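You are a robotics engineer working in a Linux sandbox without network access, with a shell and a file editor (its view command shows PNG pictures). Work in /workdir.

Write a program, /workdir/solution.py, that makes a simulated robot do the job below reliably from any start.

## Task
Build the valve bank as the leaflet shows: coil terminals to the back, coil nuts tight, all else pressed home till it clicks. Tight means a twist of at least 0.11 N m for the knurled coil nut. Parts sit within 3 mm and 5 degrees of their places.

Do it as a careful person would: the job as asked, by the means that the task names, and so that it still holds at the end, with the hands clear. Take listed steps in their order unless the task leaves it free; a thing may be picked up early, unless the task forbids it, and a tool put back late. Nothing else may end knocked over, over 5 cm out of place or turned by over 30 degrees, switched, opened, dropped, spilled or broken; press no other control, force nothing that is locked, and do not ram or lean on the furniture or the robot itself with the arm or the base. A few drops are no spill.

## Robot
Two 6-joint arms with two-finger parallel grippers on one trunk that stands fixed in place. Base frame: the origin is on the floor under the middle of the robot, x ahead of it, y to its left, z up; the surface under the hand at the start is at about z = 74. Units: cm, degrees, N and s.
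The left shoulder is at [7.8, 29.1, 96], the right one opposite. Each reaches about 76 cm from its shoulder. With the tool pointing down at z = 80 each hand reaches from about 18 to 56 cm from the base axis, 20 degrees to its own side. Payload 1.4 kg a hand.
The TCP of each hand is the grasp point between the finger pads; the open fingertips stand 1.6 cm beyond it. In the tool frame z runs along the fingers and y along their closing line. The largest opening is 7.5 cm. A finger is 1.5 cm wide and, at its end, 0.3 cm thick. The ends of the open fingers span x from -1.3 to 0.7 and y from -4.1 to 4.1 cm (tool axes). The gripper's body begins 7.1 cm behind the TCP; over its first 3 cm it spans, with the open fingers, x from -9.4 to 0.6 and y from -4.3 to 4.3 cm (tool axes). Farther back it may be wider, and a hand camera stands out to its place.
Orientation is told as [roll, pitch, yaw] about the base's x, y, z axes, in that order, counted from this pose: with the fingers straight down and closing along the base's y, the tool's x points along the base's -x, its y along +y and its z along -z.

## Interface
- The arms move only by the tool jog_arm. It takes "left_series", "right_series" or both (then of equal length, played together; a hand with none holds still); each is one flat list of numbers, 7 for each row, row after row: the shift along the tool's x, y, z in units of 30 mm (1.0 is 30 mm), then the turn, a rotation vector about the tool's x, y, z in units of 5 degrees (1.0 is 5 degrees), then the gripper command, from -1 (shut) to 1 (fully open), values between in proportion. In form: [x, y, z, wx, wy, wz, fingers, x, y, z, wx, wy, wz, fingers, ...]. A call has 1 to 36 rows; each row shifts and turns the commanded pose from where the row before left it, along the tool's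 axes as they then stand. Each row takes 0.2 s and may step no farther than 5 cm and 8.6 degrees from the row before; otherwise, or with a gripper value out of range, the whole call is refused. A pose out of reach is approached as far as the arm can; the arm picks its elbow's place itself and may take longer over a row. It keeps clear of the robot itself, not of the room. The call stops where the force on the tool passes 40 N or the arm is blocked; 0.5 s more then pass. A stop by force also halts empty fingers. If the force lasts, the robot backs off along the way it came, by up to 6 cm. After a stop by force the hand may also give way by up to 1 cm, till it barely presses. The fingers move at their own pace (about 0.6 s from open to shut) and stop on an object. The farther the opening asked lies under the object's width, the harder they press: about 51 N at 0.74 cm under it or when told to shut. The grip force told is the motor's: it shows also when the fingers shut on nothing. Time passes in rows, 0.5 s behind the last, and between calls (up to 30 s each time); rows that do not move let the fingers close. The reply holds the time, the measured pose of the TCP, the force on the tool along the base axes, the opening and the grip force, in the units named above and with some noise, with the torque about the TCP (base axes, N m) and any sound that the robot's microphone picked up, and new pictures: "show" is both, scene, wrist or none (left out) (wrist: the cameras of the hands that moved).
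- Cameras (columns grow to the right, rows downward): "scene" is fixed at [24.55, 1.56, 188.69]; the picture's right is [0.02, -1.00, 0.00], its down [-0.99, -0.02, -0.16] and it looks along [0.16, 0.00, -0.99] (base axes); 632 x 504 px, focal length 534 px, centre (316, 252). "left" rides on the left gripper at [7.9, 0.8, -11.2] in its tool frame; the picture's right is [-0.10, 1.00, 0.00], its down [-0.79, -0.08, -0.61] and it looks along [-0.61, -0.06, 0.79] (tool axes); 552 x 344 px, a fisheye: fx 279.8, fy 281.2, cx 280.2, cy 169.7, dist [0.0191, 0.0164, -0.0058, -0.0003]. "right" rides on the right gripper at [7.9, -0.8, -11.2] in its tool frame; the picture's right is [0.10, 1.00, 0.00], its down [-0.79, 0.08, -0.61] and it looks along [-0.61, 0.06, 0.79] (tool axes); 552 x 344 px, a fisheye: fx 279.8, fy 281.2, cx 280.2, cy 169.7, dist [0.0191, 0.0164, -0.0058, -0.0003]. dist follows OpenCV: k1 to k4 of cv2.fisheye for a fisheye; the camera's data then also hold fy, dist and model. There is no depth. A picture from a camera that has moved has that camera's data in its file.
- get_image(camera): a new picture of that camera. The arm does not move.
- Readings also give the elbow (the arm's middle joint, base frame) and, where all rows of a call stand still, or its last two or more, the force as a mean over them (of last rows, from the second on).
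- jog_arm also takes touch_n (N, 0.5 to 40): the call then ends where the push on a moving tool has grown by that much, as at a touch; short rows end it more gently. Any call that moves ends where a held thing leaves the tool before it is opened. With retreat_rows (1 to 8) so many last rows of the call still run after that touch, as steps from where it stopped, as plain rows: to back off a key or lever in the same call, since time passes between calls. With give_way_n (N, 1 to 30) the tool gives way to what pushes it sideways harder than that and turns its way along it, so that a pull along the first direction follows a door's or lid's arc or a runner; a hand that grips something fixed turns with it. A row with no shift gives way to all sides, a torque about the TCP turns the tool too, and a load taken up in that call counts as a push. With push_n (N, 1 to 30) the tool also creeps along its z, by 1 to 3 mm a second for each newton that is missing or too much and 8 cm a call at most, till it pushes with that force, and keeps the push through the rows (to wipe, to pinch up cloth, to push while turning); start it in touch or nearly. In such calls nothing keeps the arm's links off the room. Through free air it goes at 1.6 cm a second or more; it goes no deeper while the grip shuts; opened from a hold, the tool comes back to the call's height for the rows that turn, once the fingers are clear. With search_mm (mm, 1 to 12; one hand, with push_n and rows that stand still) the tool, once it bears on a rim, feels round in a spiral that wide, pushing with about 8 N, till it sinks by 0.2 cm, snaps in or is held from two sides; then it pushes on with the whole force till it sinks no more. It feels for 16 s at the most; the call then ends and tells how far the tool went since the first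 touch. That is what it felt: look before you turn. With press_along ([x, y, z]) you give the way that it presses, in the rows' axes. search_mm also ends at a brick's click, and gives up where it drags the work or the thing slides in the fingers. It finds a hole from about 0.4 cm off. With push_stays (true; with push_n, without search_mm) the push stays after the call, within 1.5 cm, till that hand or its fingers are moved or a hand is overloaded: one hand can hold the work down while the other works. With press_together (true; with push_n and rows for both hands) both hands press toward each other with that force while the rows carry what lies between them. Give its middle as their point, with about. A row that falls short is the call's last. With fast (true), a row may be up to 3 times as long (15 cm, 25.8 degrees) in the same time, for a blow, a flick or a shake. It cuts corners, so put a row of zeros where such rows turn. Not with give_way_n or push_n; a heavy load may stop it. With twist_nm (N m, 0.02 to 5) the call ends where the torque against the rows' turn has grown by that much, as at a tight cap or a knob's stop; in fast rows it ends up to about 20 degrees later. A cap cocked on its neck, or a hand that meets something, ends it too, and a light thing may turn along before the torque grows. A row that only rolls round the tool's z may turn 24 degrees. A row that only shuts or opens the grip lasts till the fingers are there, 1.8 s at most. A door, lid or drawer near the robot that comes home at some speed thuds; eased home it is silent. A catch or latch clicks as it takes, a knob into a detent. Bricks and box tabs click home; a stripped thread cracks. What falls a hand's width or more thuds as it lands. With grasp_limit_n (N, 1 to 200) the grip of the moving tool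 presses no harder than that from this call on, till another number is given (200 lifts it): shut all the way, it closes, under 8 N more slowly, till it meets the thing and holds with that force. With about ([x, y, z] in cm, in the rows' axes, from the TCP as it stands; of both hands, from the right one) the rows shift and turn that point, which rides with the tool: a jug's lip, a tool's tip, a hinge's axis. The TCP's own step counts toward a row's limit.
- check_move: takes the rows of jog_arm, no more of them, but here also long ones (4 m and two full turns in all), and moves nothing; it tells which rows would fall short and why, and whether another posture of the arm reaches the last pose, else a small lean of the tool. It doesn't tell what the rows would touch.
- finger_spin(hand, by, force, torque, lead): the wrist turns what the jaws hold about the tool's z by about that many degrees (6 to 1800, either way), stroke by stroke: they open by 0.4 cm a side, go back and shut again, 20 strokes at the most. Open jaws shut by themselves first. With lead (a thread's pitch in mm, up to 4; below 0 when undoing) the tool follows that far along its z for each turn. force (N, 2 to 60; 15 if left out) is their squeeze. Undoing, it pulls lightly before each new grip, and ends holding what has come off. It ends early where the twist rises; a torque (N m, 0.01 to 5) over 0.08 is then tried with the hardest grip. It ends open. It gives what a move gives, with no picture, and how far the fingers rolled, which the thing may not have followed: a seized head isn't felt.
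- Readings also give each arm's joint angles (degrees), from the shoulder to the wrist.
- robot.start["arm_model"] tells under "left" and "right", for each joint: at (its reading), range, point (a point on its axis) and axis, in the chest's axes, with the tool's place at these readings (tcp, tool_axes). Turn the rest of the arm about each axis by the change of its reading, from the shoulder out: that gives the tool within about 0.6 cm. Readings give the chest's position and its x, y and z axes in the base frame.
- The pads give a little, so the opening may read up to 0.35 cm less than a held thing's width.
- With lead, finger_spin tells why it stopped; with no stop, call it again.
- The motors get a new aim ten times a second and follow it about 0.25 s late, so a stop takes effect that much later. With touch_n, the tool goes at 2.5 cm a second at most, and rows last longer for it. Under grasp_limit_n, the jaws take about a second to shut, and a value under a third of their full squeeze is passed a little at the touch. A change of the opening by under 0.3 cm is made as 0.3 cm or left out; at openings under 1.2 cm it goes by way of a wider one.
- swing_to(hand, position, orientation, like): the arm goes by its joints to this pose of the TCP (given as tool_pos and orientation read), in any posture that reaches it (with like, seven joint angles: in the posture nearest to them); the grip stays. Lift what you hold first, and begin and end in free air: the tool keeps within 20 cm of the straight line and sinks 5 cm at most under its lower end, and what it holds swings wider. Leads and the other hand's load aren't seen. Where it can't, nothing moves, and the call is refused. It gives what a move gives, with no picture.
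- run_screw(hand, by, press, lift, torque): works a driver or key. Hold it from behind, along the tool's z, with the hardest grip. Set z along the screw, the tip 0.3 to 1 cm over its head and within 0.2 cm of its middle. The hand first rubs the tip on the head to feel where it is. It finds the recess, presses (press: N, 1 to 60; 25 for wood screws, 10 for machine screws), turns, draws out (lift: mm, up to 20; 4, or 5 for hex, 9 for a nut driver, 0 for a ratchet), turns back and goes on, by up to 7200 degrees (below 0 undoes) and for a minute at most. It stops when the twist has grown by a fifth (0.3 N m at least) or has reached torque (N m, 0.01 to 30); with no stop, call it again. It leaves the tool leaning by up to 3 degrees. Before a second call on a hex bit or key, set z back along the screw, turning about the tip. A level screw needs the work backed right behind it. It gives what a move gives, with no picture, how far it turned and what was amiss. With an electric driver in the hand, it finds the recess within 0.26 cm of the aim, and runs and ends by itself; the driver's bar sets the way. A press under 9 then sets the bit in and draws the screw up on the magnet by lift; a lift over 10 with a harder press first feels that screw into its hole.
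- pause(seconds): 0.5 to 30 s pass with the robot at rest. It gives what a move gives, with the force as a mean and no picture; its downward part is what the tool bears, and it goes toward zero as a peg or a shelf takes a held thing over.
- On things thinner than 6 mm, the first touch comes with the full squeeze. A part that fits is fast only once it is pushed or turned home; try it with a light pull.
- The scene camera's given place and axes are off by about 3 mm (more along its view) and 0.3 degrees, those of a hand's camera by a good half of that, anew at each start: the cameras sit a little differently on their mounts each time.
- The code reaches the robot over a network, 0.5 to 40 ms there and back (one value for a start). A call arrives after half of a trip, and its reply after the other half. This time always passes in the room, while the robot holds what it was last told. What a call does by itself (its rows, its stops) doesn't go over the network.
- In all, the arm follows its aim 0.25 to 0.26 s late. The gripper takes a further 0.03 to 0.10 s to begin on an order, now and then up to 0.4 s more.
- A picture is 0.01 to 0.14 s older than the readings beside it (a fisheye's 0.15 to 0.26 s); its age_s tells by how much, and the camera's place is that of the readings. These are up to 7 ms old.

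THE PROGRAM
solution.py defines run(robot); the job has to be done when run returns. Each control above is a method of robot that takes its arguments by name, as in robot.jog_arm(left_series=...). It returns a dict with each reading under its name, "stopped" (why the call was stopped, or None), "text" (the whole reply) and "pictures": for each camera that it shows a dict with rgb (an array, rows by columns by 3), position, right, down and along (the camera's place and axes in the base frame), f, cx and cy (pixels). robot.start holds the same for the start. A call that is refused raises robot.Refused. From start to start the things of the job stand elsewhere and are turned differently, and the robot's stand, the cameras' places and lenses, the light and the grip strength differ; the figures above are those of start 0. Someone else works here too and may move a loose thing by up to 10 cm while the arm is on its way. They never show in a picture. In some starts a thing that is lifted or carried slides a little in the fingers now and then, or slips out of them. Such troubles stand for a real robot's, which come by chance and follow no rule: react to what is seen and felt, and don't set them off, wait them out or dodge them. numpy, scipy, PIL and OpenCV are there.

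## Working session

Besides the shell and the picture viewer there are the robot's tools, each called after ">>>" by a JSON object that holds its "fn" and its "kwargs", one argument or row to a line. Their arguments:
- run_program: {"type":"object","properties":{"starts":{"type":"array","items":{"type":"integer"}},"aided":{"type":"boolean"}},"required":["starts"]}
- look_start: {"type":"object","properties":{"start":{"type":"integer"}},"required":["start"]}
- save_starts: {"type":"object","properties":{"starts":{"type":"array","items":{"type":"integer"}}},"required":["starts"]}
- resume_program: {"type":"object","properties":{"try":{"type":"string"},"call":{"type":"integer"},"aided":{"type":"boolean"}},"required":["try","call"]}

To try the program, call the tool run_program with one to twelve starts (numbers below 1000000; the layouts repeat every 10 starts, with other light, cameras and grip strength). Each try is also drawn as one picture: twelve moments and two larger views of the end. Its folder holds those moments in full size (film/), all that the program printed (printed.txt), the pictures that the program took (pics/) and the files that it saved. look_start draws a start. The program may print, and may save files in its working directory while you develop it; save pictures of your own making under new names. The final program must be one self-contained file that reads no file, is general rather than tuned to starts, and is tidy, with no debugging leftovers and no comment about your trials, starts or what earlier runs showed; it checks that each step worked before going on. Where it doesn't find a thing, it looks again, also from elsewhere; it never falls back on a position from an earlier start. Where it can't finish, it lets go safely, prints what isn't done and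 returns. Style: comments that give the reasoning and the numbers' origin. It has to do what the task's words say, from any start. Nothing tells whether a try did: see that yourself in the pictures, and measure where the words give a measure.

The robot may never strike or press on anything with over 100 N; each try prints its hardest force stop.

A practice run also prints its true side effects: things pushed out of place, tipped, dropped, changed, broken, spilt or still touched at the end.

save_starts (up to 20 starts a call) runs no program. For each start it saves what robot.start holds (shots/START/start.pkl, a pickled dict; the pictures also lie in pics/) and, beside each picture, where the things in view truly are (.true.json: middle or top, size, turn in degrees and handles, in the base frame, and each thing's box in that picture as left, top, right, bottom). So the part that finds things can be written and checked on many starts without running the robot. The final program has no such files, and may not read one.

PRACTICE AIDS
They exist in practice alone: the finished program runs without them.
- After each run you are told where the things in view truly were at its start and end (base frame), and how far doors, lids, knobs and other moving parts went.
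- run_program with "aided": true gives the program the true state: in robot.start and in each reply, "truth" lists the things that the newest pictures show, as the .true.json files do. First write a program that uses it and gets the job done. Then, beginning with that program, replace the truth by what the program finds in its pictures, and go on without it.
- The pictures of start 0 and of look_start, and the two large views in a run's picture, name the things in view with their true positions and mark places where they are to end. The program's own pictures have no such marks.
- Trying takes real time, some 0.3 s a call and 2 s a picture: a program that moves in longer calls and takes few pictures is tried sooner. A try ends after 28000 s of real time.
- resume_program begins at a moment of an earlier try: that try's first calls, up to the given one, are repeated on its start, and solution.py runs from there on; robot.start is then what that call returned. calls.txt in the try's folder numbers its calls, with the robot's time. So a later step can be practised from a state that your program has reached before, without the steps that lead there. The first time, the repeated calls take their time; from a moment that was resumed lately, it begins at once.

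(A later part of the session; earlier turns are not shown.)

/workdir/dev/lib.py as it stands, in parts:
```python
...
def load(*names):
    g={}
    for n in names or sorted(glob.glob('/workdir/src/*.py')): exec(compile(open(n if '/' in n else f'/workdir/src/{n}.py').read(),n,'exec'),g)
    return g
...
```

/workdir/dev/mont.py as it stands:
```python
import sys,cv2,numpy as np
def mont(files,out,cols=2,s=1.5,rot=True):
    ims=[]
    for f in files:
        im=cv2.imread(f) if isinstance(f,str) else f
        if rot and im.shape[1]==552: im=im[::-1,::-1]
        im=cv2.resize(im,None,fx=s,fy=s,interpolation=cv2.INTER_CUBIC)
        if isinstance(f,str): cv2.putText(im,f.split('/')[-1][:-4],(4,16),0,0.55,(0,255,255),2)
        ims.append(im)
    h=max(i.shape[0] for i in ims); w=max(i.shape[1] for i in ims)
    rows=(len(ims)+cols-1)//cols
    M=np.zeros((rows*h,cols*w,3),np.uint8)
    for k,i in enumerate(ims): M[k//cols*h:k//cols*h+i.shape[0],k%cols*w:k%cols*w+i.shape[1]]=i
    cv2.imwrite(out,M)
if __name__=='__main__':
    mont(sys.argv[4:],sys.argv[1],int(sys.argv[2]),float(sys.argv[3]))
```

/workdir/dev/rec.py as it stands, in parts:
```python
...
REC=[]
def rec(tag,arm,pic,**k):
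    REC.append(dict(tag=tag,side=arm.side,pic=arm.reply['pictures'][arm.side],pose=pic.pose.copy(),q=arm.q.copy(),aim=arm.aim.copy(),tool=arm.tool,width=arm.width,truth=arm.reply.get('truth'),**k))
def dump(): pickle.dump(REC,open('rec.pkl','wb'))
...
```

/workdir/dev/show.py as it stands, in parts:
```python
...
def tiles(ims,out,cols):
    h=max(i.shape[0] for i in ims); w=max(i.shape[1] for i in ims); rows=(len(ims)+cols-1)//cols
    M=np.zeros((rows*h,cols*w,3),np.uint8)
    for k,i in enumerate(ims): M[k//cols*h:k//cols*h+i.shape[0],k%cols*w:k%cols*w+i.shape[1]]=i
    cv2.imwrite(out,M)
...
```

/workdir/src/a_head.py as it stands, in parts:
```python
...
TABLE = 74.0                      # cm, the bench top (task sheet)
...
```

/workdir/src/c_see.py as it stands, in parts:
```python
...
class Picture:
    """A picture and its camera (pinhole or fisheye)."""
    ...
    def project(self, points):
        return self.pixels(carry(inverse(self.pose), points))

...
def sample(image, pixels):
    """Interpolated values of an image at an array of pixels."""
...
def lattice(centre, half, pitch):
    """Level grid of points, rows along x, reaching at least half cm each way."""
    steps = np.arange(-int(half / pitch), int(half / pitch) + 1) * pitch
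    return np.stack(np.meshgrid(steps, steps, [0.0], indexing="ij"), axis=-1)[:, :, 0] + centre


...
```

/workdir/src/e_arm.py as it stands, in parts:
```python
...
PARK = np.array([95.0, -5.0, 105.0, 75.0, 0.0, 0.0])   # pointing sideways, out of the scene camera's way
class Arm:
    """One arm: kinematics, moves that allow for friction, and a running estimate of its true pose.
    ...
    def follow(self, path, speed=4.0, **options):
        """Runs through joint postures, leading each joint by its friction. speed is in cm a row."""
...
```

```bash
cd /workdir; cat dev/lib.py dev/viz.py dev/rec.py dev/s1.py dev/e3.py | head -300; ls runs runs/*|head -80; cat shots/0/*scene*.true.json 2>/dev/null | head -c 600; ls shots/0 shots/0/pics
```

```text
import pickle,sys,os,glob
def load(*names):
    g={}
    for n in names or sorted(glob.glob('/workdir/src/*.py')): exec(compile(open(n if '/' in n else f'/workdir/src/{n}.py').read(),n,'exec'),g)
    return g
class Fake:
    def __init__(s,n=0): s.start=pickle.load(open(f'/workdir/shots/{n}/start.pkl','rb'))
def overlay(pic,fits,s=3,crop=True,pad=12):
    im=cv2.resize(np.ascontiguousarray(pic.rgb[...,::-1]),None,fx=s,fy=s,interpolation=cv2.INTER_CUBIC); al=[]
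    for f in fits:
        if not hasattr(f,'edges'): continue
        for p,g in zip(f.edges.pixels,f.matched): cv2.circle(im,tuple(np.rint((p+.5)*s-.5).astype(int)),1,(0,255,0) if g>0.3 else (255,0,255),-1)
        al.append(f.edges.pixels)
    if crop and al:
        uv=np.vstack(al); a=np.maximum(uv.min(0)-pad,0).astype(int)*s; b=(uv.max(0)+pad).astype(int)*s; im=im[a[1]:b[1],a[0]:b[0]]
    return np.ascontiguousarray(im[::-1,::-1] if pic.bend is not None else im)

import pickle, time, os, sys
np.set_printoptions(precision=2,suppress=True,linewidth=200)
REC=[]
def rec(tag,arm,pic,**k):
    REC.append(dict(tag=tag,side=arm.side,pic=arm.reply['pictures'][arm.side],pose=pic.pose.copy(),q=arm.q.copy(),aim=arm.aim.copy(),tool=arm.tool,width=arm.width,truth=arm.reply.get('truth'),**k))
def dump(): pickle.dump(REC,open('rec.pkl','wb'))
def extra(reply):
    return [l for l in reply['text'].split('\n') if not l.startswith(('time','left_','right_','chest','left j','right j'))]
def view(arm,target,az,elev,dist,off=0):
    """tool pose whose camera looks at target from azimuth az (direction of view), elevation"""
    R=spin(EZ,az)@DOWN@spin(EY,elev-55)
    cam=R@arm.mount; d=cam[:3,:3]@unit(np.array([0,-0.25+off,1.]))
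    return shift(np.array(target)-d*dist-cam[:3,3])@R
def hop(arm,tool,lift=12):
    q=arm.joints_for(tool)
    if arm.room(q)<1: return False
    def up(q):
        q=q.copy()
        while arm.forward(q)[2,3]<88: q[1]-=2
        return q
    near=np.abs(q-arm.q).max()<12
    arm.follow([q] if near else [up(arm.q),up(q),q],speed=3.0)
    if extra(arm.reply): print(extra(arm.reply))
    m=arm.settle(tool,0.1,3)
    return True
from lib import *
from show import tiles
import time
globals().update(load()); exec(open('viz.py').read()); exec(open('pf.py').read())
np.set_printoptions(precision=2,suppress=True,linewidth=200)
def b(d): return Solid(wedge("cream", ((0, 0.4), both(d['w']), d['z']), ((d['x'], d['x']+.4), both(d['w']), d['h'])))
G=[];ims=[]
for n in range(20):
    p=Picture(Fake(n).start['pictures']['scene']); t=time.time()
    F=Finder(p,[],lambda q:(np.abs(q[...,0]-52)<40)&(np.abs(q[...,1]+8)<52))
    sc,de,M=F.search(MANIFOLD,(50,-8),20,yaws=np.arange(-12,13,3))
    f=Fit(p,[(MANIFOLD.solid,M)],[],M[:3,3],spread(1,1,.01,.01,.01,3),reach=6); M=f.motion@M
    sr,dr,R=F.search(RACK,M[:2,3]+[5,-33],8,yaws=np.arange(-12,13,3))
    F.bench=lambda q:np.ones(q.shape[:-1],bool)
    sl,dl,L=F.search(LEAFLET,M[:2,3]+[26,0],12,yaws=np.arange(-9,10,3))
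    g=Fit(p,[(LEAFLET.solid,L)],[],L[:3,3],spread(2,2,.01,.01,.01,3),reach=10); L=g.motion@L
    print(n,round(de,2),round(f.share,2),M[:3,3],turn_of(M)[2].round(1),'rack',round(dr,2),(R-M)[:2,3],turn_of(R)[2].round(),'leaf',round(dl,2),round(g.share,2),(L-M)[:2,3],turn_of(L)[2].round(),round(time.time()-t,1))
    G.append(dict(views=[(p,b,L,[])],centre=L[:3,3],prior=spread(2,2,.01,.01,.01,3)))
    if n in(0,3,13,16): ims.append(overlay(p,[f,g],1,crop=False))
parfit(G,dict(w=21,z=0,x=12.5,h=27),rounds=12,prior=3,reach0=10)
tiles(ims,'../v/m.png',2)
def run(robot):
    A={s:Arm(robot,s) for s in ('left','right')}
    L,R=A['left'],A['right']
    for a in A.values():
        print(a.side,a.q,gap(a.forward(a.q),a.read),a.solve(a.read)-a.q,a.limits)
        a.follow([PARK*[a.outward,1,1,1,1,1]]); print(a.q,extra(a.reply))
    L.errors[:6]=np.array([-0.36,-1.08,1.53,1.99,-0.59,3.61])*L.signs; L.errors[6:9]=[0.05,-0.24,0]; L.errors[15:18]=[.83,-.24,-.44]
    R.errors[:6]=np.array([-0.28,-0.41,-0.03,2.04,-0.86,2.46])*R.signs; R.errors[6:9]=[0.0,-0.02,-.36]; R.errors[15:18]=[.88,-.67,-.51]
    r=robot.get_image(camera='scene'); print(r.keys()); REC.append(dict(tag='scene',pic=r['pictures']['scene']))
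    def shoot(a,name,target,views):
        for az,el,dist in views:
            t=view(a,target,az,el,dist)
            low=min(carry(t,[[0,4,1.6],[0,-4,1.6],[-9.4,4,-7],[-9.4,-4,-7],[9,0,-10]])[:,2])
            if low<(78.6 if name in('man','gauge') else 77.6): t=shift(0,0,(78.6 if name in('man','gauge') else 77.6)-low)@t
            if name=='blue' and low<81: t=shift(0,0,81-max(low,77.6))@t
            if not hop(a,t): print('no',name,az,el); continue
            rec(name,a,a.look()); print(name,az,el,gap(a.tool,t),extra(a.reply))
    V=lambda az:[(az+d,el,dist) for d,el,dist in ((0,55,17),(60,50,17),(-60,50,17),(100,45,17),(-100,45,17),(0,25,19),(50,25,19),(-50,25,19),(0,75,17))]
    shoot(R,'nip',[42.3,-25.6,74.7],V(0))
    shoot(R,'stop',[39,-30.4,74.7],V(0)[:5])
    shoot(R,'gauge',[33.8,-27.3,77],V(0)[5:])
    shoot(R,'nut',[42.9,-46.8,74.7],V(-20))
    shoot(R,'sil',[61.5,-37.5,74.7],V(-10))
    shoot(R,'rack',[52.5,-34.5,76],V(0)[:7])
    shoot(R,'man',[48,-13,77],[(20,15,17),(60,15,17),(0,15,17),(80,20,17),(20,60,16),(100,40,16)])
    for y in (-8,-16,-22):
        t=shift(62,y,84)@spin(EZ,10)@DOWN@spin(EY,-38)
        if hop(R,t): rec('leaf',R,R.look())
    # fingers
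    t=shift(30,-30,86)@DOWN@spin(EY,20); hop(R,t)
    for w in (7.5,5.5,3.5,2.0,0):
        R.fingers(w); rec('fing',R,R.look())
    R.fingers(7.5)
    R.follow([R.q-[0,15,0,0,0,0],PARK*[-1,1,1,1,1,1]])
    shoot(L,'green',[33.7,29.9,75.1],V(0))
    shoot(L,'blue',[48.6,28.3,77],V(0))
    shoot(L,'coil',[54.5,43.7,75.3],V(15))
    shoot(L,'coil2',[45,22.2,75.3],[(-100,45,19),(-110,30,20),(90,45,19)])
    shoot(L,'plate',[43.7,40.4,75],V(15))
    shoot(L,'yellow',[63,2,75],[(-20,25,19),(0,20,19),(-40,30,19)])
    shoot(L,'orange',[72.4,33,75],[(0,20,22),(40,20,22),(-40,20,22)])
    t=shift(26,38,86)@DOWN@spin(EY,20); hop(L,t)
    for w in (7.5,5.5,3.5,2.0,0):
        L.fingers(w); rec('fing',L,L.look())
    dump()
runs:
002_start0
003_start0
004_start0
005_start0
006_start0

runs/002_start0:
calls.txt
film
film.png
log.pkl
pics
printed.txt
solution.py

runs/003_start0:
calls.txt
film
film.png
log.pkl
pics
printed.txt
solution.py

runs/004_start0:
calls.txt
film
film.png
pics
printed.txt
rec.pkl
solution.py

runs/005_start0:
calls.txt
film
film.png
pics
printed.txt
solution.py

runs/006_start0:
calls.txt
film
film.png
log.pkl
pics
printed.txt
solution.py
shots/0:
pics
start.pkl

shots/0/pics:
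000_left.json
000_left.png
000_left.true.json
000_right.json
000_right.png
000_right.true.json
000_scene.json
000_scene.png
000_scene.true.json
```

View /workdir/start0/pics/000_scene.png

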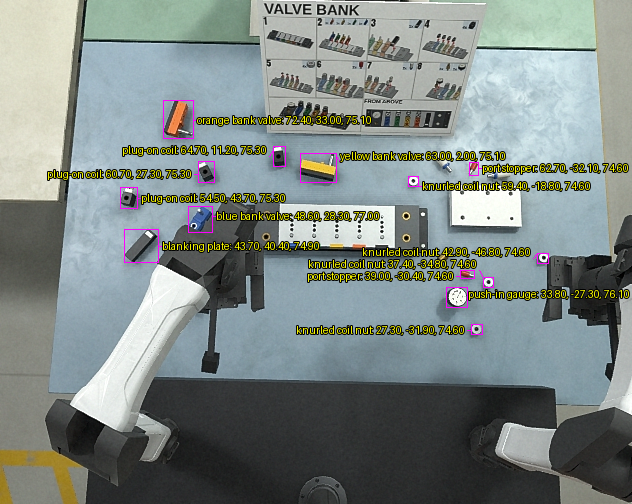

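```bash
cd /workdir; python3 - <<'E'
import json,pickle,cv2,numpy as np
t=json.load(open('shots/0/pics/000_scene.true.json'))
print(type(t), (t if isinstance(t,list) else list(t.items()))[:3])
R=pickle.load(open('runs/004_start0/rec.pkl','rb'))
cv2.imwrite('v/m.png',cv2.resize(R[0]['pic']['rgb'][...,::-1],None,fx=2,fy=2,interpolation=cv2.INTER_CUBIC))
E
cat runs/006_start0/calls.txt | head -5; cat dev/show.py dev/pf.py
```

```text
<class 'dict'> [('time_s', 0.0), ('things', [{'name': 'plug-on coil', 'centre': [54.5, 43.7, 75.3], 'size': [2.2, 4.0, 2.6], 'yaw': -101.0, 'tilt': 0, 'foot_top_z': [74.0, 76.6], 'box': [120, 187, 137, 208]}, {'name': 'plug-on coil', 'centre': [45.0, 22.2, 75.3], 'size': [2.2, 4.0, 2.6], 'yaw': -78.0, 'tilt': 0, 'foot_top_z': [74.0, 76.6]}, {'name': 'plug-on coil', 'centre': [60.7, 27.3, 75.3], 'size': [2.2, 4.0, 2.6], 'yaw': -62.0, 'tilt': 0, 'foot_top_z': [74.0, 76.6], 'box': [198, 161, 214, 182]}, {'name': 'plug-on coil', 'centre': [64.7, 11.2, 75.3], 'size': [2.2, 4.0, 2.6], 'yaw': -83.0, 'tilt': 0, 'foot_top_z': [74.0, 76.6], 'box': [273, 146, 285, 166]}, {'name': 'blue bank valve', 'centre': [48.6, 28.3, 77.0], 'size': [2.2, 7.6, 6.0], 'yaw': -121.0, 'tilt': 0, 'foot_top_z': [74.0, 80.0], 'box': [188, 206, 212, 232]}, {'name': 'green bank valve', 'centre': [33.7, 29.9, 75.1], 'size': [2.2, 7.6, 6.0], 'yaw': -97.0, 'tilt': 90, 'foot_top_z': [74.0, 76.2]}, {'name': 'yellow bank valve', 'centre': [63.0, 2.0, 75.1], 'size': [2.2, 7.6, 6.0], 'yaw': 174.0, 'tilt': 90, 'foot_top_z': [74.0, 76.2], 'box': [300, 153, 336, 182]}, {'name': 'orange bank valve', 'centre': [72.4, 33.0, 75.1], 'size': [2.2, 7.6, 6.0], 'yaw': 80.0, 'tilt': 90, 'foot_top_z': [74.0, 76.2], 'box': [163, 100, 193, 138]}, {'name': 'knurled coil nut', 'centre': [37.4, -34.8, 74.6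], 'size': [2.1, 2.1, 1.2], 'yaw': -1.0, 'tilt': 0, 'foot_top_z': [74.0, 75.2], 'box': [483, 277, 493, 287]}, {'name': 'knurled coil nut', 'centre': [27.3, -31.9, 74.6], 'size': [2.1, 2.1, 1.2], 'yaw': -37.0, 'tilt': 0, 'foot_top_z': [74.0, 75.2], 'box': [471, 324, 482, 334]}, {'name': 'knurled coil nut', 'centre': [59.4, -18.8, 74.6], 'size': [2.1, 2.1, 1.2], 'yaw': 147.0, 'tilt': 0, 'foot_top_z': [74.0, 75.2], 'box': [408, 176, 418, 186]}, {'name': 'knurled coil nut', 'centre': [42.9, -46.8, 74.6], 'size': [2.1, 2.1, 1.2], 'yaw': -130.0, 'tilt': 0, 'foot_top_z': [74.0, 75.2], 'box': [537, 253, 548, 263]}, {'name': 'blanking plate', 'centre': [43.7, 40.4, 74.9], 'size': [2.2, 7.6, 1.8], 'yaw': 51.0, 'tilt': 0, 'foot_top_z': [74.0, 75.8], 'box': [124, 229, 158, 262]}, {'name': 'port stopper', 'centre': [39.0, -30.4, 74.6], 'size': [1.3, 1.3, 2.8], 'yaw': -105.0, 'tilt': 90, 'foot_top_z': [74.0, 75.3], 'box': [460, 270, 474, 278]}, {'name': 'port stopper', 'centre': [62.7, -32.1, 74.6], 'size': [1.3, 1.3, 2.8], 'yaw': 152.0, 'tilt': 90, 'foot_top_z': [74.0, 75.3], 'box': [469, 162, 478, 175]}, {'name': 'push-in gauge', 'centre': [33.8, -27.3, 76.1], 'size': [3.9, 3.9, 4.2], 'yaw': 105.0, 'tilt': 0, 'foot_top_z': [74.0, 78.2], 'box': [446, 287, 467, 307]}])]
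1 3.2 s jog_arm
2 3.9 s jog_arm
3 4.6 s jog_arm
4 5.4 s jog_arm
5 6.1 s jog_arm
import sys,pickle,cv2,numpy as np
sys.path.insert(0,'/workdir/dev')
from mont import mont
def tiles(ims,out,cols):
    h=max(i.shape[0] for i in ims); w=max(i.shape[1] for i in ims); rows=(len(ims)+cols-1)//cols
    M=np.zeros((rows*h,cols*w,3),np.uint8)
    for k,i in enumerate(ims): M[k//cols*h:k//cols*h+i.shape[0],k%cols*w:k%cols*w+i.shape[1]]=i
    cv2.imwrite(out,M)
if __name__=='__main__':
    R=pickle.load(open('/workdir/runs/004_start0/rec.pkl','rb'))
    tag=sys.argv[1].split(','); s=float(sys.argv[2]); cols=int(sys.argv[3]); hw,hh=int(sys.argv[4]),int(sys.argv[5])
    sel=[int(x) for x in sys.argv[6:]]
    ims=[]
    for i,r in enumerate(R):
        if r['tag'] in tag and (not sel or i in sel):
            im=r['pic']['rgb'][...,::-1]
            if r['tag']!='scene':
                im=im[::-1,::-1]; cy=344-100; cx=552-280
                if hw<276: im=im[max(0,cy-hh):cy+hh,cx-hw:cx+hw]
            im=cv2.resize(im,None,fx=s,fy=s,interpolation=cv2.INTER_CUBIC); cv2.putText(im,str(i),(4,16),0,0.55,(0,255,255),2); ims.append(im)
    tiles(ims,'/workdir/v/m.png',cols)
from scipy.spatial import cKDTree
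def parfit(groups,d,fixed=(),rounds=6,prior=0.3,reach0=4):
    """groups: list of dict(views=[(pic,build(d)->solid,place,others)],centre,prior); one shared motion per group"""
    d=dict(d); keys=[k for k in d if k not in fixed]
    for g in groups: g['step']=np.zeros(6)
    for it in range(rounds):
        reach=max(2,reach0-it*0.7); H=np.eye(len(keys))/prior**2; gr=np.zeros(len(keys)); back=[]; sh=[]; cache={}
        for g in groups:
            mot=lambda s:moved(shift(g['centre']),s)@shift(-g['centre']); Jp=[];Jd=[];r=[];w=[]
            for pic,build,place,others in g['views']:
                if build not in cache: cache[build]=(build(d),[build({**d,k:d[k]+1e-5}) for k in keys])
                S,Sp=cache[build]; M=mot(g['step'])@place; E=Edges(pic,[(S,M)],others,5)
                if len(E.points)<10: continue
                off,st=E.measure(pic,reach); eye=carry(inverse(M),pic.pose[:3,3]); step=5*norm(S.points-eye).min()/pic.focal[0]
                P0=S.outline(eye,step)[0]; idx=cKDTree(P0).query(carry(inverse(M),E.points))[1]
                f=lambda M,P:((pic.project(carry(M,P))-E.pixels)*E.normals).sum(1); f0=f(M,P0[idx])
                Jp.append(np.column_stack([f(mot(g['step']+1e-3*e)@place,P0[idx])-f0 for e in np.eye(6)])/1e-3)
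                Jd.append(np.column_stack([(f(M,P[idx])-f0)/1e-5 if len(P)==len(P0) else 0*off for P in (s.outline(eye,step)[0] for s in Sp)]))
                r.append(-off); w.append(st/2.25/(1+(off/(reach/2))**2)**2); sh.append(np.mean(st*(np.abs(off)<1)))
            if not r: back.append(None); continue
            Jp,Jd,r,w=np.vstack(Jp),np.vstack(Jd),np.hstack(r),np.hstack(w)
            A=np.linalg.inv(Jp.T@(Jp*w[:,None])+g['prior']); B=Jp.T@(Jd*w[:,None]); b=Jp.T@(w*r)+g['prior']@g['step']
            H+=Jd.T@(Jd*w[:,None])-B.T@A@B; gr+=Jd.T@(w*r)-B.T@A@b; back.append((A,B,b))
        dx=-np.linalg.solve(H,gr)
        for k,x in zip(keys,dx): d[k]=float(d[k]+x)
        for g,bk in zip(groups,back):
            if bk: g['step']=g['step']-bk[0]@(bk[2]+bk[1]@dx)
        print(reach,round(np.mean(sh),3),np.abs(dx).max().round(3),flush=True)
    sd=np.sqrt(np.diag(np.linalg.inv(H))); print(', '.join(f'{k}={d[k]:.3f}'+(f'(±{s:.2f})' if s>0.02 else '') for k,s in zip(keys,sd))); return d
```

View /workdir/v/m.png

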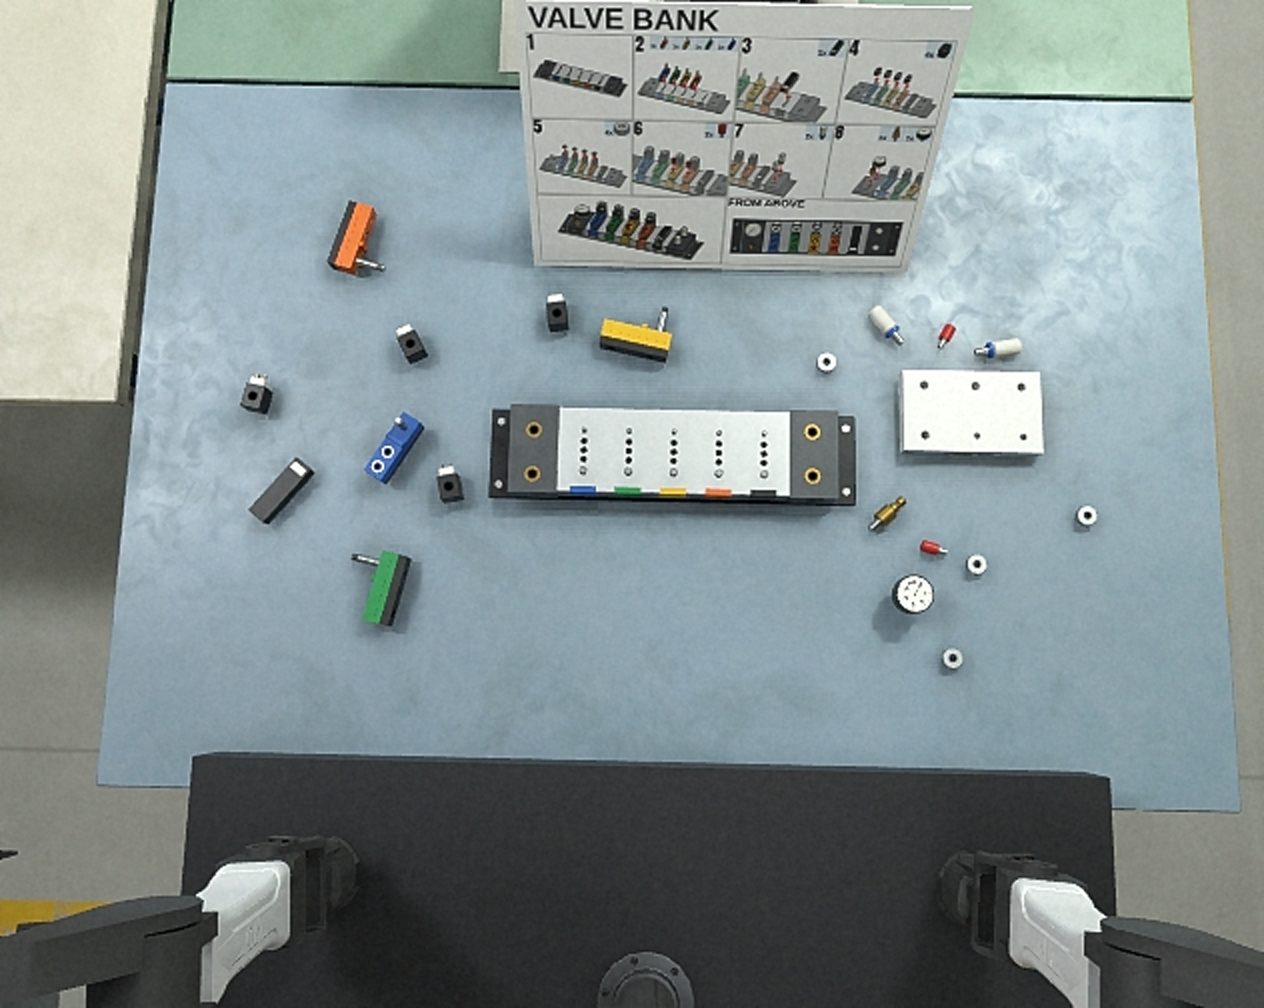

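```bash
cd /workdir; cat > dev/e7.py <<'E'
def run(robot):
    t0=time.time()
    A={s:Arm(robot,s) for s in ('left','right')}
    for a in A.values():
        a.follow([PARK*[a.outward,1,1,1,1,1]])
    r=robot.get_image(camera='scene'); REC.append(dict(tag='scene',pic=r['pictures']['scene'],truth=r.get('truth'),start={k:v for k,v in robot.start.items()}))
    dump(); print(round(t0%10000),round(time.time()%10000))
E
cat src/a_head.py src/b_shape.py src/c_see.py src/e_arm.py dev/rec.py dev/e7.py > solution.py
```

```text
(no output)
```

>>> {"fn": "run_program", "kwargs": {
  "starts": [0,1,2,3,4,5,6,7,8,9],
  "aided": true
}}

```text
start 0: the program ran to its end; ended at 7 s after 3 calls; force stops 0; side effects: none; picture: runs/007_start0/film.png
truly, at the start (base frame, cm): plug-on coil middle [54.5, 43.7, 75.3], turned -101.0 degrees; plug-on coil middle [45.0, 22.2, 75.3], turned -78.0 degrees; plug-on coil middle [60.7, 27.3, 75.3], turned -62.0 degrees; plug-on coil middle [64.7, 11.2, 75.3], turned -83.0 degrees; blue bank valve middle [48.6, 28.3, 77.0], turned -121.0 degrees; green bank valve middle [33.7, 29.9, 75.1], turned -97.0 degrees; yellow bank valve middle [63.0, 2.0, 75.1], turned 174.0 degrees; orange bank valve middle [72.4, 33.0, 75.1], turned 80.0 degrees; knurled coil nut middle [37.4, -34.8, 74.6], turned -1.0 degrees; knurled coil nut middle [27.3, -31.9, 74.6], turned -37.0 degrees; knurled coil nut middle [59.4, -18.8, 74.6], turned 147.0 degrees; knurled coil nut middle [42.9, -46.8, 74.6], turned -130.0 degrees; blanking plate middle [43.7, 40.4, 74.9], turned 51.0 degrees; port stopper middle [39.0, -30.4, 74.6], turned -105.0 degrees; port stopper middle [62.7, -32.1, 74.6], turned 152.0 degrees; push-in gauge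 middle [33.8, -27.3, 76.1], turned 105.0 degrees
truly, at the end (base frame, cm): plug-on coil middle [54.5, 43.7, 75.3], turned -101.0 degrees; plug-on coil middle [45.0, 22.2, 75.3], turned -78.0 degrees; plug-on coil middle [60.7, 27.3, 75.3], turned -62.0 degrees; plug-on coil middle [64.7, 11.2, 75.3], turned -83.0 degrees; blue bank valve middle [48.6, 28.3, 77.0], turned -121.0 degrees; green bank valve middle [33.7, 29.9, 75.1], turned -97.0 degrees; yellow bank valve middle [63.0, 2.0, 75.1], turned 174.0 degrees; orange bank valve middle [72.4, 33.0, 75.1], turned 80.0 degrees; knurled coil nut middle [37.4, -34.8, 74.6], turned -1.0 degrees; knurled coil nut middle [27.3, -31.9, 74.6], turned -37.0 degrees; knurled coil nut middle [59.4, -18.8, 74.6], turned 147.0 degrees; knurled coil nut middle [42.9, -46.8, 74.6], turned -130.0 degrees; blanking plate middle [43.7, 40.4, 74.9], turned 51.0 degrees; port stopper middle [39.0, -30.4, 74.6], turned -105.0 degrees; port stopper middle [62.7, -32.1, 74.6], turned 152.0 degrees; push-in gauge middle [33.8, -27.3, 76.1], turned 105.0 degrees
4871 4873

start 1: the program ran to its end; ended at 7 s after 3 calls; force stops 0; side effects: none; picture: runs/007_start1/film.png
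truly, at the start (base frame, cm): plug-on coil middle [51.1, 37.2, 75.3], turned -59.0 degrees; plug-on coil middle [49.6, 23.0, 75.3], turned -101.0 degrees; plug-on coil middle [51.2, 27.8, 75.3], turned -88.0 degrees; plug-on coil middle [57.3, 27.7, 75.3], turned -87.0 degrees; blue bank valve middle [38.6, 20.8, 77.0], turned -72.0 degrees; green bank valve middle [43.5, 48.5, 75.1], turned -34.0 degrees; yellow bank valve middle [66.5, 14.7, 75.1], turned -155.0 degrees; orange bank valve middle [57.2, 50.7, 75.1], turned 97.0 degrees; knurled coil nut middle [37.1, -31.8, 74.6], turned -110.0 degrees; knurled coil nut middle [42.1, -5.5, 74.6], turned 158.0 degrees; knurled coil nut middle [29.0, -10.7, 74.6], turned 91.0 degrees; knurled coil nut middle [67.6, -9.3, 74.6], turned 73.0 degrees; blanking plate middle [67.2, -2.7, 74.9], turned -137.0 degrees; port stopper middle [37.6, -46.0, 74.6], turned -17.0 degrees; port stopper middle [50.9, -27.1, 74.6], turned 141.0 degrees; push-in gauge middle [42.8, -16.8, 76.1], turned -178.0 degrees
truly, at the end (base frame, cm): plug-on coil middle [51.1, 37.2, 75.3], turned -59.0 degrees; plug-on coil middle [49.6, 23.0, 75.3], turned -101.0 degrees; plug-on coil middle [51.2, 27.8, 75.3], turned -88.0 degrees; plug-on coil middle [57.3, 27.7, 75.3], turned -87.0 degrees; blue bank valve middle [38.6, 20.8, 77.0], turned -72.0 degrees; green bank valve middle [43.5, 48.5, 75.1], turned -34.0 degrees; yellow bank valve middle [66.5, 14.7, 75.1], turned -155.0 degrees; orange bank valve middle [57.2, 50.7, 75.1], turned 97.0 degrees; knurled coil nut middle [37.1, -31.8, 74.6], turned -110.0 degrees; knurled coil nut middle [42.1, -5.5, 74.6], turned 158.0 degrees; knurled coil nut middle [29.0, -10.7, 74.6],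 turned 91.0 degrees; knurled coil nut middle [67.6, -9.3, 74.6], turned 73.0 degrees; blanking plate middle [67.2, -2.7, 74.9], turned -137.0 degrees; port stopper middle [37.6, -46.0, 74.6], turned -17.0 degrees; port stopper middle [50.9, -27.1, 74.6], turned 141.0 degrees; push-in gauge middle [42.8, -16.8, 76.1], turned -178.0 degrees
4883 4885

start 2: the program ran to its end; ended at 7 s after 3 calls; force stops 0; side effects: none; picture: runs/007_start2/film.png
truly, at the start (base frame, cm): plug-on coil middle [61.8, 33.8, 75.3], turned -115.0 degrees; plug-on coil middle [49.8, 21.0, 75.3], turned -103.0 degrees; plug-on coil middle [55.8, 22.7, 75.3], turned -123.0 degrees; plug-on coil middle [62.6, 12.0, 75.3], turned -96.0 degrees; blue bank valve middle [42.7, 27.9, 77.0], turned -103.0 degrees; green bank valve middle [43.3, 36.5, 75.1], turned -28.0 degrees; yellow bank valve middle [32.4, 14.9, 75.1], turned -135.0 degrees; orange bank valve middle [68.2, 25.3, 75.1], turned -15.0 degrees; knurled coil nut middle [30.7, -38.7, 74.6], turned -94.0 degrees; knurled coil nut middle [57.0, -12.5, 74.6], turned 35.0 degrees; knurled coil nut middle [48.6, -52.8, 74.6], turned -153.0 degrees; knurled coil nut middle [36.7, -27.1, 74.6], turned -111.0 degrees; blanking plate middle [52.5, 46.4, 74.9], turned 150.0 degrees; port stopper middle [62.4, -41.4, 74.6], turned 57.0 degrees; port stopper middle [58.9, -26.3, 74.6], turned -145.0 degrees; push-in gauge middle [56.5, -27.5, 75.5], turned 102.0 degrees
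truly, at the end (base frame, cm): plug-on coil middle [61.8, 33.8, 75.3], turned -115.0 degrees; plug-on coil middle [49.8, 21.0, 75.3], turned -103.0 degrees; plug-on coil middle [55.8, 22.7, 75.3], turned -123.0 degrees; plug-on coil middle [62.6, 12.0, 75.3], turned -96.0 degrees; blue bank valve middle [42.7, 27.9, 77.0], turned -103.0 degrees; green bank valve middle [43.3, 36.5, 75.1], turned -28.0 degrees; yellow bank valve middle [32.4, 14.9, 75.1], turned -135.0 degrees; orange bank valve middle [68.2, 25.3, 75.1], turned -15.0 degrees; knurled coil nut middle [30.7, -38.7, 74.6], turned -94.0 degrees; knurled coil nut middle [57.0, -12.5, 74.6], turned 35.0 degrees; knurled coil nut middle [48.6, -52.8, 74.6], turned -153.0 degrees; knurled coil nut middle [36.7, -27.1, 74.6], turned -111.0 degrees; blanking plate middle [52.5, 46.4, 74.9], turned 150.0 degrees; port stopper middle [62.4, -41.4, 74.6], turned 57.0 degrees; port stopper middle [58.9, -26.3, 74.6], turned -145.0 degrees; push-in gauge middle [56.5, -27.5, 75.5], turned 102.0 degrees
4883 4885

start 3: the program ran to its end; ended at 7 s after 3 calls; force stops 0; side effects: none; picture: runs/007_start3/film.png
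truly, at the start (base frame, cm): plug-on coil middle [43.8, 31.4, 75.3], turned -115.0 degrees; plug-on coil middle [48.0, 38.1, 75.3], turned -102.0 degrees; plug-on coil middle [62.0, 27.4, 75.3], turned -85.0 degrees; plug-on coil middle [58.2, 9.8, 75.3], turned -110.0 degrees; blue bank valve middle [46.3, 25.1, 77.0], turned -60.0 degrees; green bank valve middle [61.3, 51.4, 75.1], turned -179.0 degrees; yellow bank valve middle [33.3, -9.5, 75.1], turned 46.0 degrees; orange bank valve middle [30.5, 33.4, 75.1], turned -114.0 degrees; knurled coil nut middle [63.2, -10.5, 74.6], turned 164.0 degrees; knurled coil nut middle [36.0, -22.0, 74.6], turned 32.0 degrees; knurled coil nut middle [69.1, -34.2, 74.6], turned -28.0 degrees; knurled coil nut middle [46.8, -36.1, 74.6], turned 163.0 degrees; blanking plate middle [55.0, 36.1, 74.9], turned 151.0 degrees; port stopper middle [65.2, -19.1, 74.6], turned -42.0 degrees; port stopper middle [35.8, -36.3, 74.6], turned 145.0 degrees; push-in gauge middle [50.4, -49.3, 76.1], turned 176.0 degrees
truly, at the end (base frame, cm): plug-on coil middle [43.8, 31.4, 75.3], turned -115.0 degrees; plug-on coil middle [48.0, 38.1, 75.3], turned -102.0 degrees; plug-on coil middle [62.0, 27.4, 75.3], turned -85.0 degrees; plug-on coil middle [58.2, 9.8, 75.3], turned -110.0 degrees; blue bank valve middle [46.3, 25.1, 77.0], turned -60.0 degrees; green bank valve middle [61.3, 51.4, 75.1], turned -179.0 degrees; yellow bank valve middle [33.3, -9.5, 75.1], turned 46.0 degrees; orange bank valve middle [30.5, 33.4, 75.1], turned -114.0 degrees; knurled coil nut middle [63.2, -10.5, 74.6], turned 164.0 degrees; knurled coil nut middle [36.0, -22.0, 74.6], turned 32.0 degrees; knurled coil nut middle [69.1, -34.2, 74.6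], turned -28.0 degrees; knurled coil nut middle [46.8, -36.1, 74.6], turned 163.0 degrees; blanking plate middle [55.0, 36.1, 74.9], turned 151.0 degrees; port stopper middle [65.2, -19.1, 74.6], turned -42.0 degrees; port stopper middle [35.8, -36.3, 74.6], turned 145.0 degrees; push-in gauge middle [50.4, -49.3, 76.1], turned 176.0 degrees
4870 4872

start 4: the program ran to its end; ended at 7 s after 3 calls; force stops 0; side effects: none; picture: runs/007_start4/film.png
truly, at the start (base frame, cm): plug-on coil middle [45.2, 43.1, 75.3], turned 35.0 degrees; plug-on coil middle [66.7, 24.1, 75.3], turned -80.0 degrees; plug-on coil middle [54.3, 24.9, 75.3], turned -68.0 degrees; plug-on coil middle [51.1, 18.0, 75.3], turned -108.0 degrees; blue bank valve middle [45.4, 24.6, 77.0], turned -105.0 degrees; green bank valve middle [33.8, 33.7, 75.1], turned 0.0 degrees; yellow bank valve middle [32.7, 11.6, 75.1], turned -121.0 degrees; orange bank valve middle [66.5, 39.1, 75.1], turned 45.0 degrees; knurled coil nut middle [69.8, -45.7, 74.6], turned -45.0 degrees; knurled coil nut middle [40.4, -34.6, 74.6], turned -14.0 degrees; knurled coil nut middle [62.8, -34.0, 74.6], turned -153.0 degrees; knurled coil nut middle [39.2, -16.8, 74.6], turned 49.0 degrees; blanking plate middle [62.1, 12.9, 74.9], turned -71.0 degrees; port stopper middle [67.7, -34.6, 74.6], turned 73.0 degrees; port stopper middle [60.8, -52.8, 74.6], turned 131.0 degrees; push-in gauge middle [45.8, -56.0, 76.1], turned -168.0 degrees
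truly, at the end (base frame, cm): plug-on coil middle [45.2, 43.1, 75.3], turned 35.0 degrees; plug-on coil middle [66.7, 24.1, 75.3], turned -80.0 degrees; plug-on coil middle [54.3, 24.9, 75.3], turned -68.0 degrees; plug-on coil middle [51.1, 18.0, 75.3], turned -108.0 degrees; blue bank valve middle [45.4, 24.6, 77.0], turned -105.0 degrees; green bank valve middle [33.8, 33.7, 75.1], turned 0.0 degrees; yellow bank valve middle [32.7, 11.6, 75.1], turned -121.0 degrees; orange bank valve middle [66.5, 39.1, 75.1], turned 45.0 degrees; knurled coil nut middle [69.8, -45.7, 74.6], turned -45.0 degrees; knurled coil nut middle [40.4, -34.6, 74.6], turned -14.0 degrees; knurled coil nut middle [62.8, -34.0, 74.6], turned -153.0 degrees; knurled coil nut middle [39.2, -16.8, 74.6], turned 49.0 degrees; blanking plate middle [62.1, 12.9, 74.9], turned -71.0 degrees; port stopper middle [67.7, -34.6, 74.6], turned 73.0 degrees; port stopper middle [60.8, -52.8, 74.6], turned 131.0 degrees; push-in gauge middle [45.8, -56.0, 76.1], turned -168.0 degrees
4856 4858

start 5: the program ran to its end; ended at 7 s after 3 calls; force stops 0; side effects: none; picture: runs/007_start5/film.png
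truly, at the start (base frame, cm): plug-on coil middle [59.7, 35.2, 75.3], turned -8.0 degrees; plug-on coil middle [60.3, 22.8, 75.3], turned -76.0 degrees; plug-on coil middle [44.0, 27.7, 75.3], turned -81.0 degrees; plug-on coil middle [51.0, 22.1, 75.3], turned -53.0 degrees; blue bank valve middle [36.8, 23.5, 77.0], turned -90.0 degrees; green bank valve middle [57.7, 45.1, 75.1], turned 46.0 degrees; yellow bank valve middle [36.3, -1.6, 75.1], turned -20.0 degrees; orange bank valve middle [33.7, 35.1, 75.1], turned -2.0 degrees; knurled coil nut middle [63.2, -40.7, 74.6], turned -123.0 degrees; knurled coil nut middle [63.3, -35.7, 74.6], turned 58.0 degrees; knurled coil nut middle [57.0, -28.5, 74.6], turned -67.0 degrees; knurled coil nut middle [34.4, -30.7, 74.6], turned 175.0 degrees; blanking plate middle [33.0, 12.1, 74.9], turned 57.0 degrees; port stopper middle [57.2, -16.7, 74.6], turned -93.0 degrees; port stopper middle [37.3, -20.3, 74.6], turned -71.0 degrees; push-in gauge middle [59.4, 0.4, 76.1], turned -179.0 degrees
truly, at the end (base frame, cm): plug-on coil middle [59.7, 35.2, 75.3], turned -8.0 degrees; plug-on coil middle [60.3, 22.8, 75.3], turned -76.0 degrees; plug-on coil middle [44.0, 27.7, 75.3], turned -81.0 degrees; plug-on coil middle [51.0, 22.1, 75.3], turned -53.0 degrees; blue bank valve middle [36.8, 23.5, 77.0], turned -90.0 degrees; green bank valve middle [57.7, 45.1, 75.1], turned 46.0 degrees; yellow bank valve middle [36.3, -1.6, 75.1], turned -20.0 degrees; orange bank valve middle [33.7, 35.1, 75.1], turned -2.0 degrees; knurled coil nut middle [63.2, -40.7, 74.6], turned -123.0 degrees; knurled coil nut middle [63.3, -35.7, 74.6], turned 58.0 degrees; knurled coil nut middle [57.0, -28.5, 74.6], turned -67.0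 degrees; knurled coil nut middle [34.4, -30.7, 74.6], turned 175.0 degrees; blanking plate middle [33.0, 12.1, 74.9], turned 57.0 degrees; port stopper middle [57.2, -16.7, 74.6], turned -93.0 degrees; port stopper middle [37.3, -20.3, 74.6], turned -71.0 degrees; push-in gauge middle [59.4, 0.4, 76.1], turned -179.0 degrees
4871 4873

start 6: the program ran to its end; ended at 7 s after 3 calls; force stops 0; side effects: none; picture: runs/007_start6/film.png
truly, at the start (base frame, cm): plug-on coil middle [66.1, 22.6, 75.3], turned -87.0 degrees; plug-on coil middle [56.2, 22.9, 75.3], turned -110.0 degrees; plug-on coil middle [48.6, 7.2, 75.3], turned -111.0 degrees; plug-on coil middle [65.2, 6.1, 75.3], turned -61.0 degrees; blue bank valve middle [37.5, 2.0, 77.0], turned -106.0 degrees; green bank valve middle [40.9, 28.0, 75.1], turned 80.0 degrees; yellow bank valve middle [63.0, -3.9, 75.1], turned -66.0 degrees; orange bank valve middle [42.5, 16.3, 77.0], turned -117.0 degrees; knurled coil nut middle [37.8, -14.8, 74.6], turned -75.0 degrees; knurled coil nut middle [34.0, -48.8, 74.6], turned 84.0 degrees; knurled coil nut middle [37.4, -24.3, 74.6], turned -151.0 degrees; knurled coil nut middle [37.6, -29.6, 74.6], turned -17.0 degrees; blanking plate middle [60.0, 29.8, 74.9], turned 124.0 degrees; port stopper middle [63.2, -54.8, 74.6], turned 101.0 degrees; port stopper middle [39.6, -40.9, 74.6], turned -64.0 degrees; push-in gauge middle [34.0, -41.9, 76.1], turned -158.0 degrees
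truly, at the end (base frame, cm): plug-on coil middle [66.1, 22.6, 75.3], turned -87.0 degrees; plug-on coil middle [56.2, 22.9, 75.3], turned -110.0 degrees; plug-on coil middle [48.6, 7.2, 75.3], turned -111.0 degrees; plug-on coil middle [65.2, 6.1, 75.3], turned -61.0 degrees; blue bank valve middle [37.5, 2.0, 77.0], turned -106.0 degrees; green bank valve middle [40.9, 28.0, 75.1], turned 80.0 degrees; yellow bank valve middle [63.0, -3.9, 75.1], turned -66.0 degrees; orange bank valve middle [42.5, 16.3, 77.0], turned -117.0 degrees; knurled coil nut middle [37.8, -14.8, 74.6], turned -75.0 degrees; knurled coil nut middle [34.0, -48.8, 74.6], turned 84.0 degrees; knurled coil nut middle [37.4, -24.3, 74.6], turned -151.0 degrees; knurled coil nut middle [37.6, -29.6, 74.6], turned -17.0 degrees; blanking plate middle [60.0, 29.8, 74.9], turned 124.0 degrees; port stopper middle [63.2, -54.8, 74.6], turned 101.0 degrees; port stopper middle [39.6, -40.9, 74.6], turned -64.0 degrees; push-in gauge middle [34.0, -41.9, 76.1], turned -158.0 degrees
4870 4872

start 7: the program ran to its end; ended at 7 s after 3 calls; force stops 0; side effects: none; picture: runs/007_start7/film.png
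truly, at the start (base frame, cm): plug-on coil middle [66.7, 18.8, 75.3], turned -96.0 degrees; plug-on coil middle [64.9, 12.3, 75.3], turned -94.0 degrees; plug-on coil middle [52.3, 15.1, 75.3], turned -108.0 degrees; plug-on coil middle [60.4, -5.4, 75.3], turned -53.0 degrees; blue bank valve middle [38.1, 9.2, 77.0], turned -67.0 degrees; green bank valve middle [45.8, 32.3, 75.1], turned 88.0 degrees; yellow bank valve middle [73.0, 10.4, 75.1], turned 22.0 degrees; orange bank valve middle [75.8, 24.8, 75.1], turned 165.0 degrees; knurled coil nut middle [44.9, -38.5, 74.6], turned 45.0 degrees; knurled coil nut middle [57.5, -36.1, 74.6], turned -45.0 degrees; knurled coil nut middle [33.0, -54.9, 74.6], turned 104.0 degrees; knurled coil nut middle [38.9, -38.7, 74.6], turned -142.0 degrees; blanking plate middle [61.5, -18.4, 74.9], turned -63.0 degrees; port stopper middle [64.2, -41.4, 74.6], turned -115.0 degrees; port stopper middle [69.4, -57.6, 74.6], turned -12.0 degrees; push-in gauge middle [41.6, -31.8, 76.1], turned -174.0 degrees
truly, at the end (base frame, cm): plug-on coil middle [66.7, 18.8, 75.3], turned -96.0 degrees; plug-on coil middle [64.9, 12.3, 75.3], turned -94.0 degrees; plug-on coil middle [52.3, 15.1, 75.3], turned -108.0 degrees; plug-on coil middle [60.4, -5.4, 75.3], turned -53.0 degrees; blue bank valve middle [38.1, 9.2, 77.0], turned -67.0 degrees; green bank valve middle [45.8, 32.3, 75.1], turned 88.0 degrees; yellow bank valve middle [73.0, 10.4, 75.1], turned 22.0 degrees; orange bank valve middle [75.8, 24.8, 75.1], turned 165.0 degrees; knurled coil nut middle [44.9, -38.5, 74.6], turned 45.0 degrees; knurled coil nut middle [57.5, -36.1, 74.6], turned -45.0 degrees; knurled coil nut middle [33.0, -54.9, 74.6], turned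 104.0 degrees; knurled coil nut middle [38.9, -38.7, 74.6], turned -142.0 degrees; blanking plate middle [61.5, -18.4, 74.9], turned -63.0 degrees; port stopper middle [64.2, -41.4, 74.6], turned -115.0 degrees; port stopper middle [69.4, -57.6, 74.6], turned -12.0 degrees; push-in gauge middle [41.6, -31.8, 76.1], turned -174.0 degrees
4856 4858

start 8: the program ran to its end; ended at 7 s after 3 calls; force stops 0; side effects: none; picture: runs/007_start8/film.png
truly, at the start (base frame, cm): plug-on coil middle [44.2, 21.0, 75.3], turned 136.0 degrees; plug-on coil middle [49.8, 13.5, 75.3], turned 78.0 degrees; plug-on coil middle [61.6, 12.0, 75.3], turned -91.0 degrees; plug-on coil middle [57.8, 7.3, 75.3], turned -83.0 degrees; blue bank valve middle [64.1, 21.0, 75.1], turned -26.0 degrees; green bank valve middle [45.8, 34.8, 75.1], turned 166.0 degrees; yellow bank valve middle [30.7, -6.7, 75.1], turned -76.0 degrees; orange bank valve middle [29.0, 29.4, 75.1], turned -15.0 degrees; knurled coil nut middle [39.0, -17.9, 74.6], turned 80.0 degrees; knurled coil nut middle [39.6, -64.1, 74.6], turned 138.0 degrees; knurled coil nut middle [40.0, -28.2, 74.6], turned -110.0 degrees; knurled coil nut middle [70.7, -55.9, 74.6], turned -69.0 degrees; blanking plate middle [68.9, 7.2, 74.9], turned 176.0 degrees; port stopper middle [55.1, -63.4, 74.6], turned -9.0 degrees; port stopper middle [63.6, -55.7, 74.6], turned -21.0 degrees; push-in gauge middle [58.3, -33.3, 76.1], turned 57.0 degrees
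truly, at the end (base frame, cm): plug-on coil middle [44.2, 21.0, 75.3], turned 136.0 degrees; plug-on coil middle [49.8, 13.5, 75.3], turned 78.0 degrees; plug-on coil middle [61.6, 12.0, 75.3], turned -91.0 degrees; plug-on coil middle [57.8, 7.3, 75.3], turned -83.0 degrees; blue bank valve middle [64.1, 21.0, 75.1], turned -26.0 degrees; green bank valve middle [45.8, 34.8, 75.1], turned 166.0 degrees; yellow bank valve middle [30.7, -6.7, 75.1], turned -76.0 degrees; orange bank valve middle [29.0, 29.4, 75.1], turned -15.0 degrees; knurled coil nut middle [39.0, -17.9, 74.6], turned 80.0 degrees; knurled coil nut middle [39.6, -64.1, 74.6], turned 138.0 degrees; knurled coil nut middle [40.0, -28.2, 74.6], turned -110.0 degrees; knurled coil nut middle [70.7, -55.9, 74.6], turned -69.0 degrees; blanking plate middle [68.9, 7.2, 74.9], turned 176.0 degrees; port stopper middle [55.1, -63.4, 74.6], turned -9.0 degrees; port stopper middle [63.6, -55.7, 74.6], turned -21.0 degrees; push-in gauge middle [58.3, -33.3, 76.1], turned 57.0 degrees
4856 4858

start 9: the program ran to its end; ended at 7 s after 3 calls; force stops 0; side effects: none; picture: runs/007_start9/film.png
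truly, at the start (base frame, cm): plug-on coil middle [40.9, 25.9, 75.3], turned 143.0 degrees; plug-on coil middle [43.4, 14.5, 75.3], turned -87.0 degrees; plug-on coil middle [56.1, 10.0, 75.3], turned -106.0 degrees; plug-on coil middle [59.0, 1.3, 75.3], turned 114.0 degrees; blue bank valve middle [47.5, 9.2, 77.0], turned -91.0 degrees; green bank valve middle [49.0, 25.7, 75.1], turned -93.0 degrees; yellow bank valve middle [62.1, -18.6, 75.1], turned 51.0 degrees; orange bank valve middle [31.9, 27.9, 75.1], turned 35.0 degrees; knurled coil nut middle [34.3, -32.6, 74.6], turned -53.0 degrees; knurled coil nut middle [61.1, -27.7, 74.6], turned 146.0 degrees; knurled coil nut middle [41.9, -49.9, 74.6], turned -129.0 degrees; knurled coil nut middle [47.6, -69.4, 74.6], turned 30.0 degrees; blanking plate middle [71.7, 26.4, 74.9], turned -10.0 degrees; port stopper middle [63.0, -35.5, 74.6], turned -116.0 degrees; port stopper middle [41.1, -28.3, 74.6], turned 53.0 degrees; push-in gauge middle [36.5, -58.0, 76.1], turned -126.0 degrees
truly, at the end (base frame, cm): plug-on coil middle [40.9, 25.9, 75.3], turned 143.0 degrees; plug-on coil middle [43.4, 14.5, 75.3], turned -87.0 degrees; plug-on coil middle [56.1, 10.0, 75.3], turned -106.0 degrees; plug-on coil middle [59.0, 1.3, 75.3], turned 114.0 degrees; blue bank valve middle [47.5, 9.2, 77.0], turned -91.0 degrees; green bank valve middle [49.0, 25.7, 75.1], turned -93.0 degrees; yellow bank valve middle [62.1, -18.6, 75.1], turned 51.0 degrees; orange bank valve middle [31.9, 27.9, 75.1], turned 35.0 degrees; knurled coil nut middle [34.3, -32.6, 74.6], turned -53.0 degrees; knurled coil nut middle [61.1, -27.7, 74.6], turned 146.0 degrees; knurled coil nut middle [41.9, -49.9, 74.6], turned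 -129.0 degrees; knurled coil nut middle [47.6, -69.4, 74.6], turned 30.0 degrees; blanking plate middle [71.7, 26.4, 74.9], turned -10.0 degrees; port stopper middle [63.0, -35.5, 74.6], turned -116.0 degrees; port stopper middle [41.1, -28.3, 74.6], turned 53.0 degrees; push-in gauge middle [36.5, -58.0, 76.1], turned -126.0 degrees
4856 4858
```

```bash
cd /workdir; cat runs/0*/printed.txt | tail -12
```

```text
Refused: row 3 steps farther than a row can; nothing moved
4871 4873
4883 4885
4883 4885
4870 4872
4856 4858
4871 4873
4870 4872
4856 4858
4856 4858
4856 4858
```

```bash
cd /workdir/dev; cat > s2.py <<'E'
from lib import *
from show import tiles
import time
globals().update(load()); exec(open('viz.py').read())
np.set_printoptions(precision=2,suppress=True,linewidth=200)
ims=[]
for n in range(10):
    r=pickle.load(open(f'../runs/007_start{n}/rec.pkl','rb'))[0]
    p=Picture(r['pic'])
    g=lattice([53,-8,TABLE+0.5],62,0.17)[::-1,::-1][200:560]
    ims.append(np.clip(sample(p.rgb.astype(np.float32),p.project(g))[...,::-1],0,255).astype(np.uint8))
tiles(ims,'../v/m.png',2)
E
python3 s2.py
```

```text
(no output)
```

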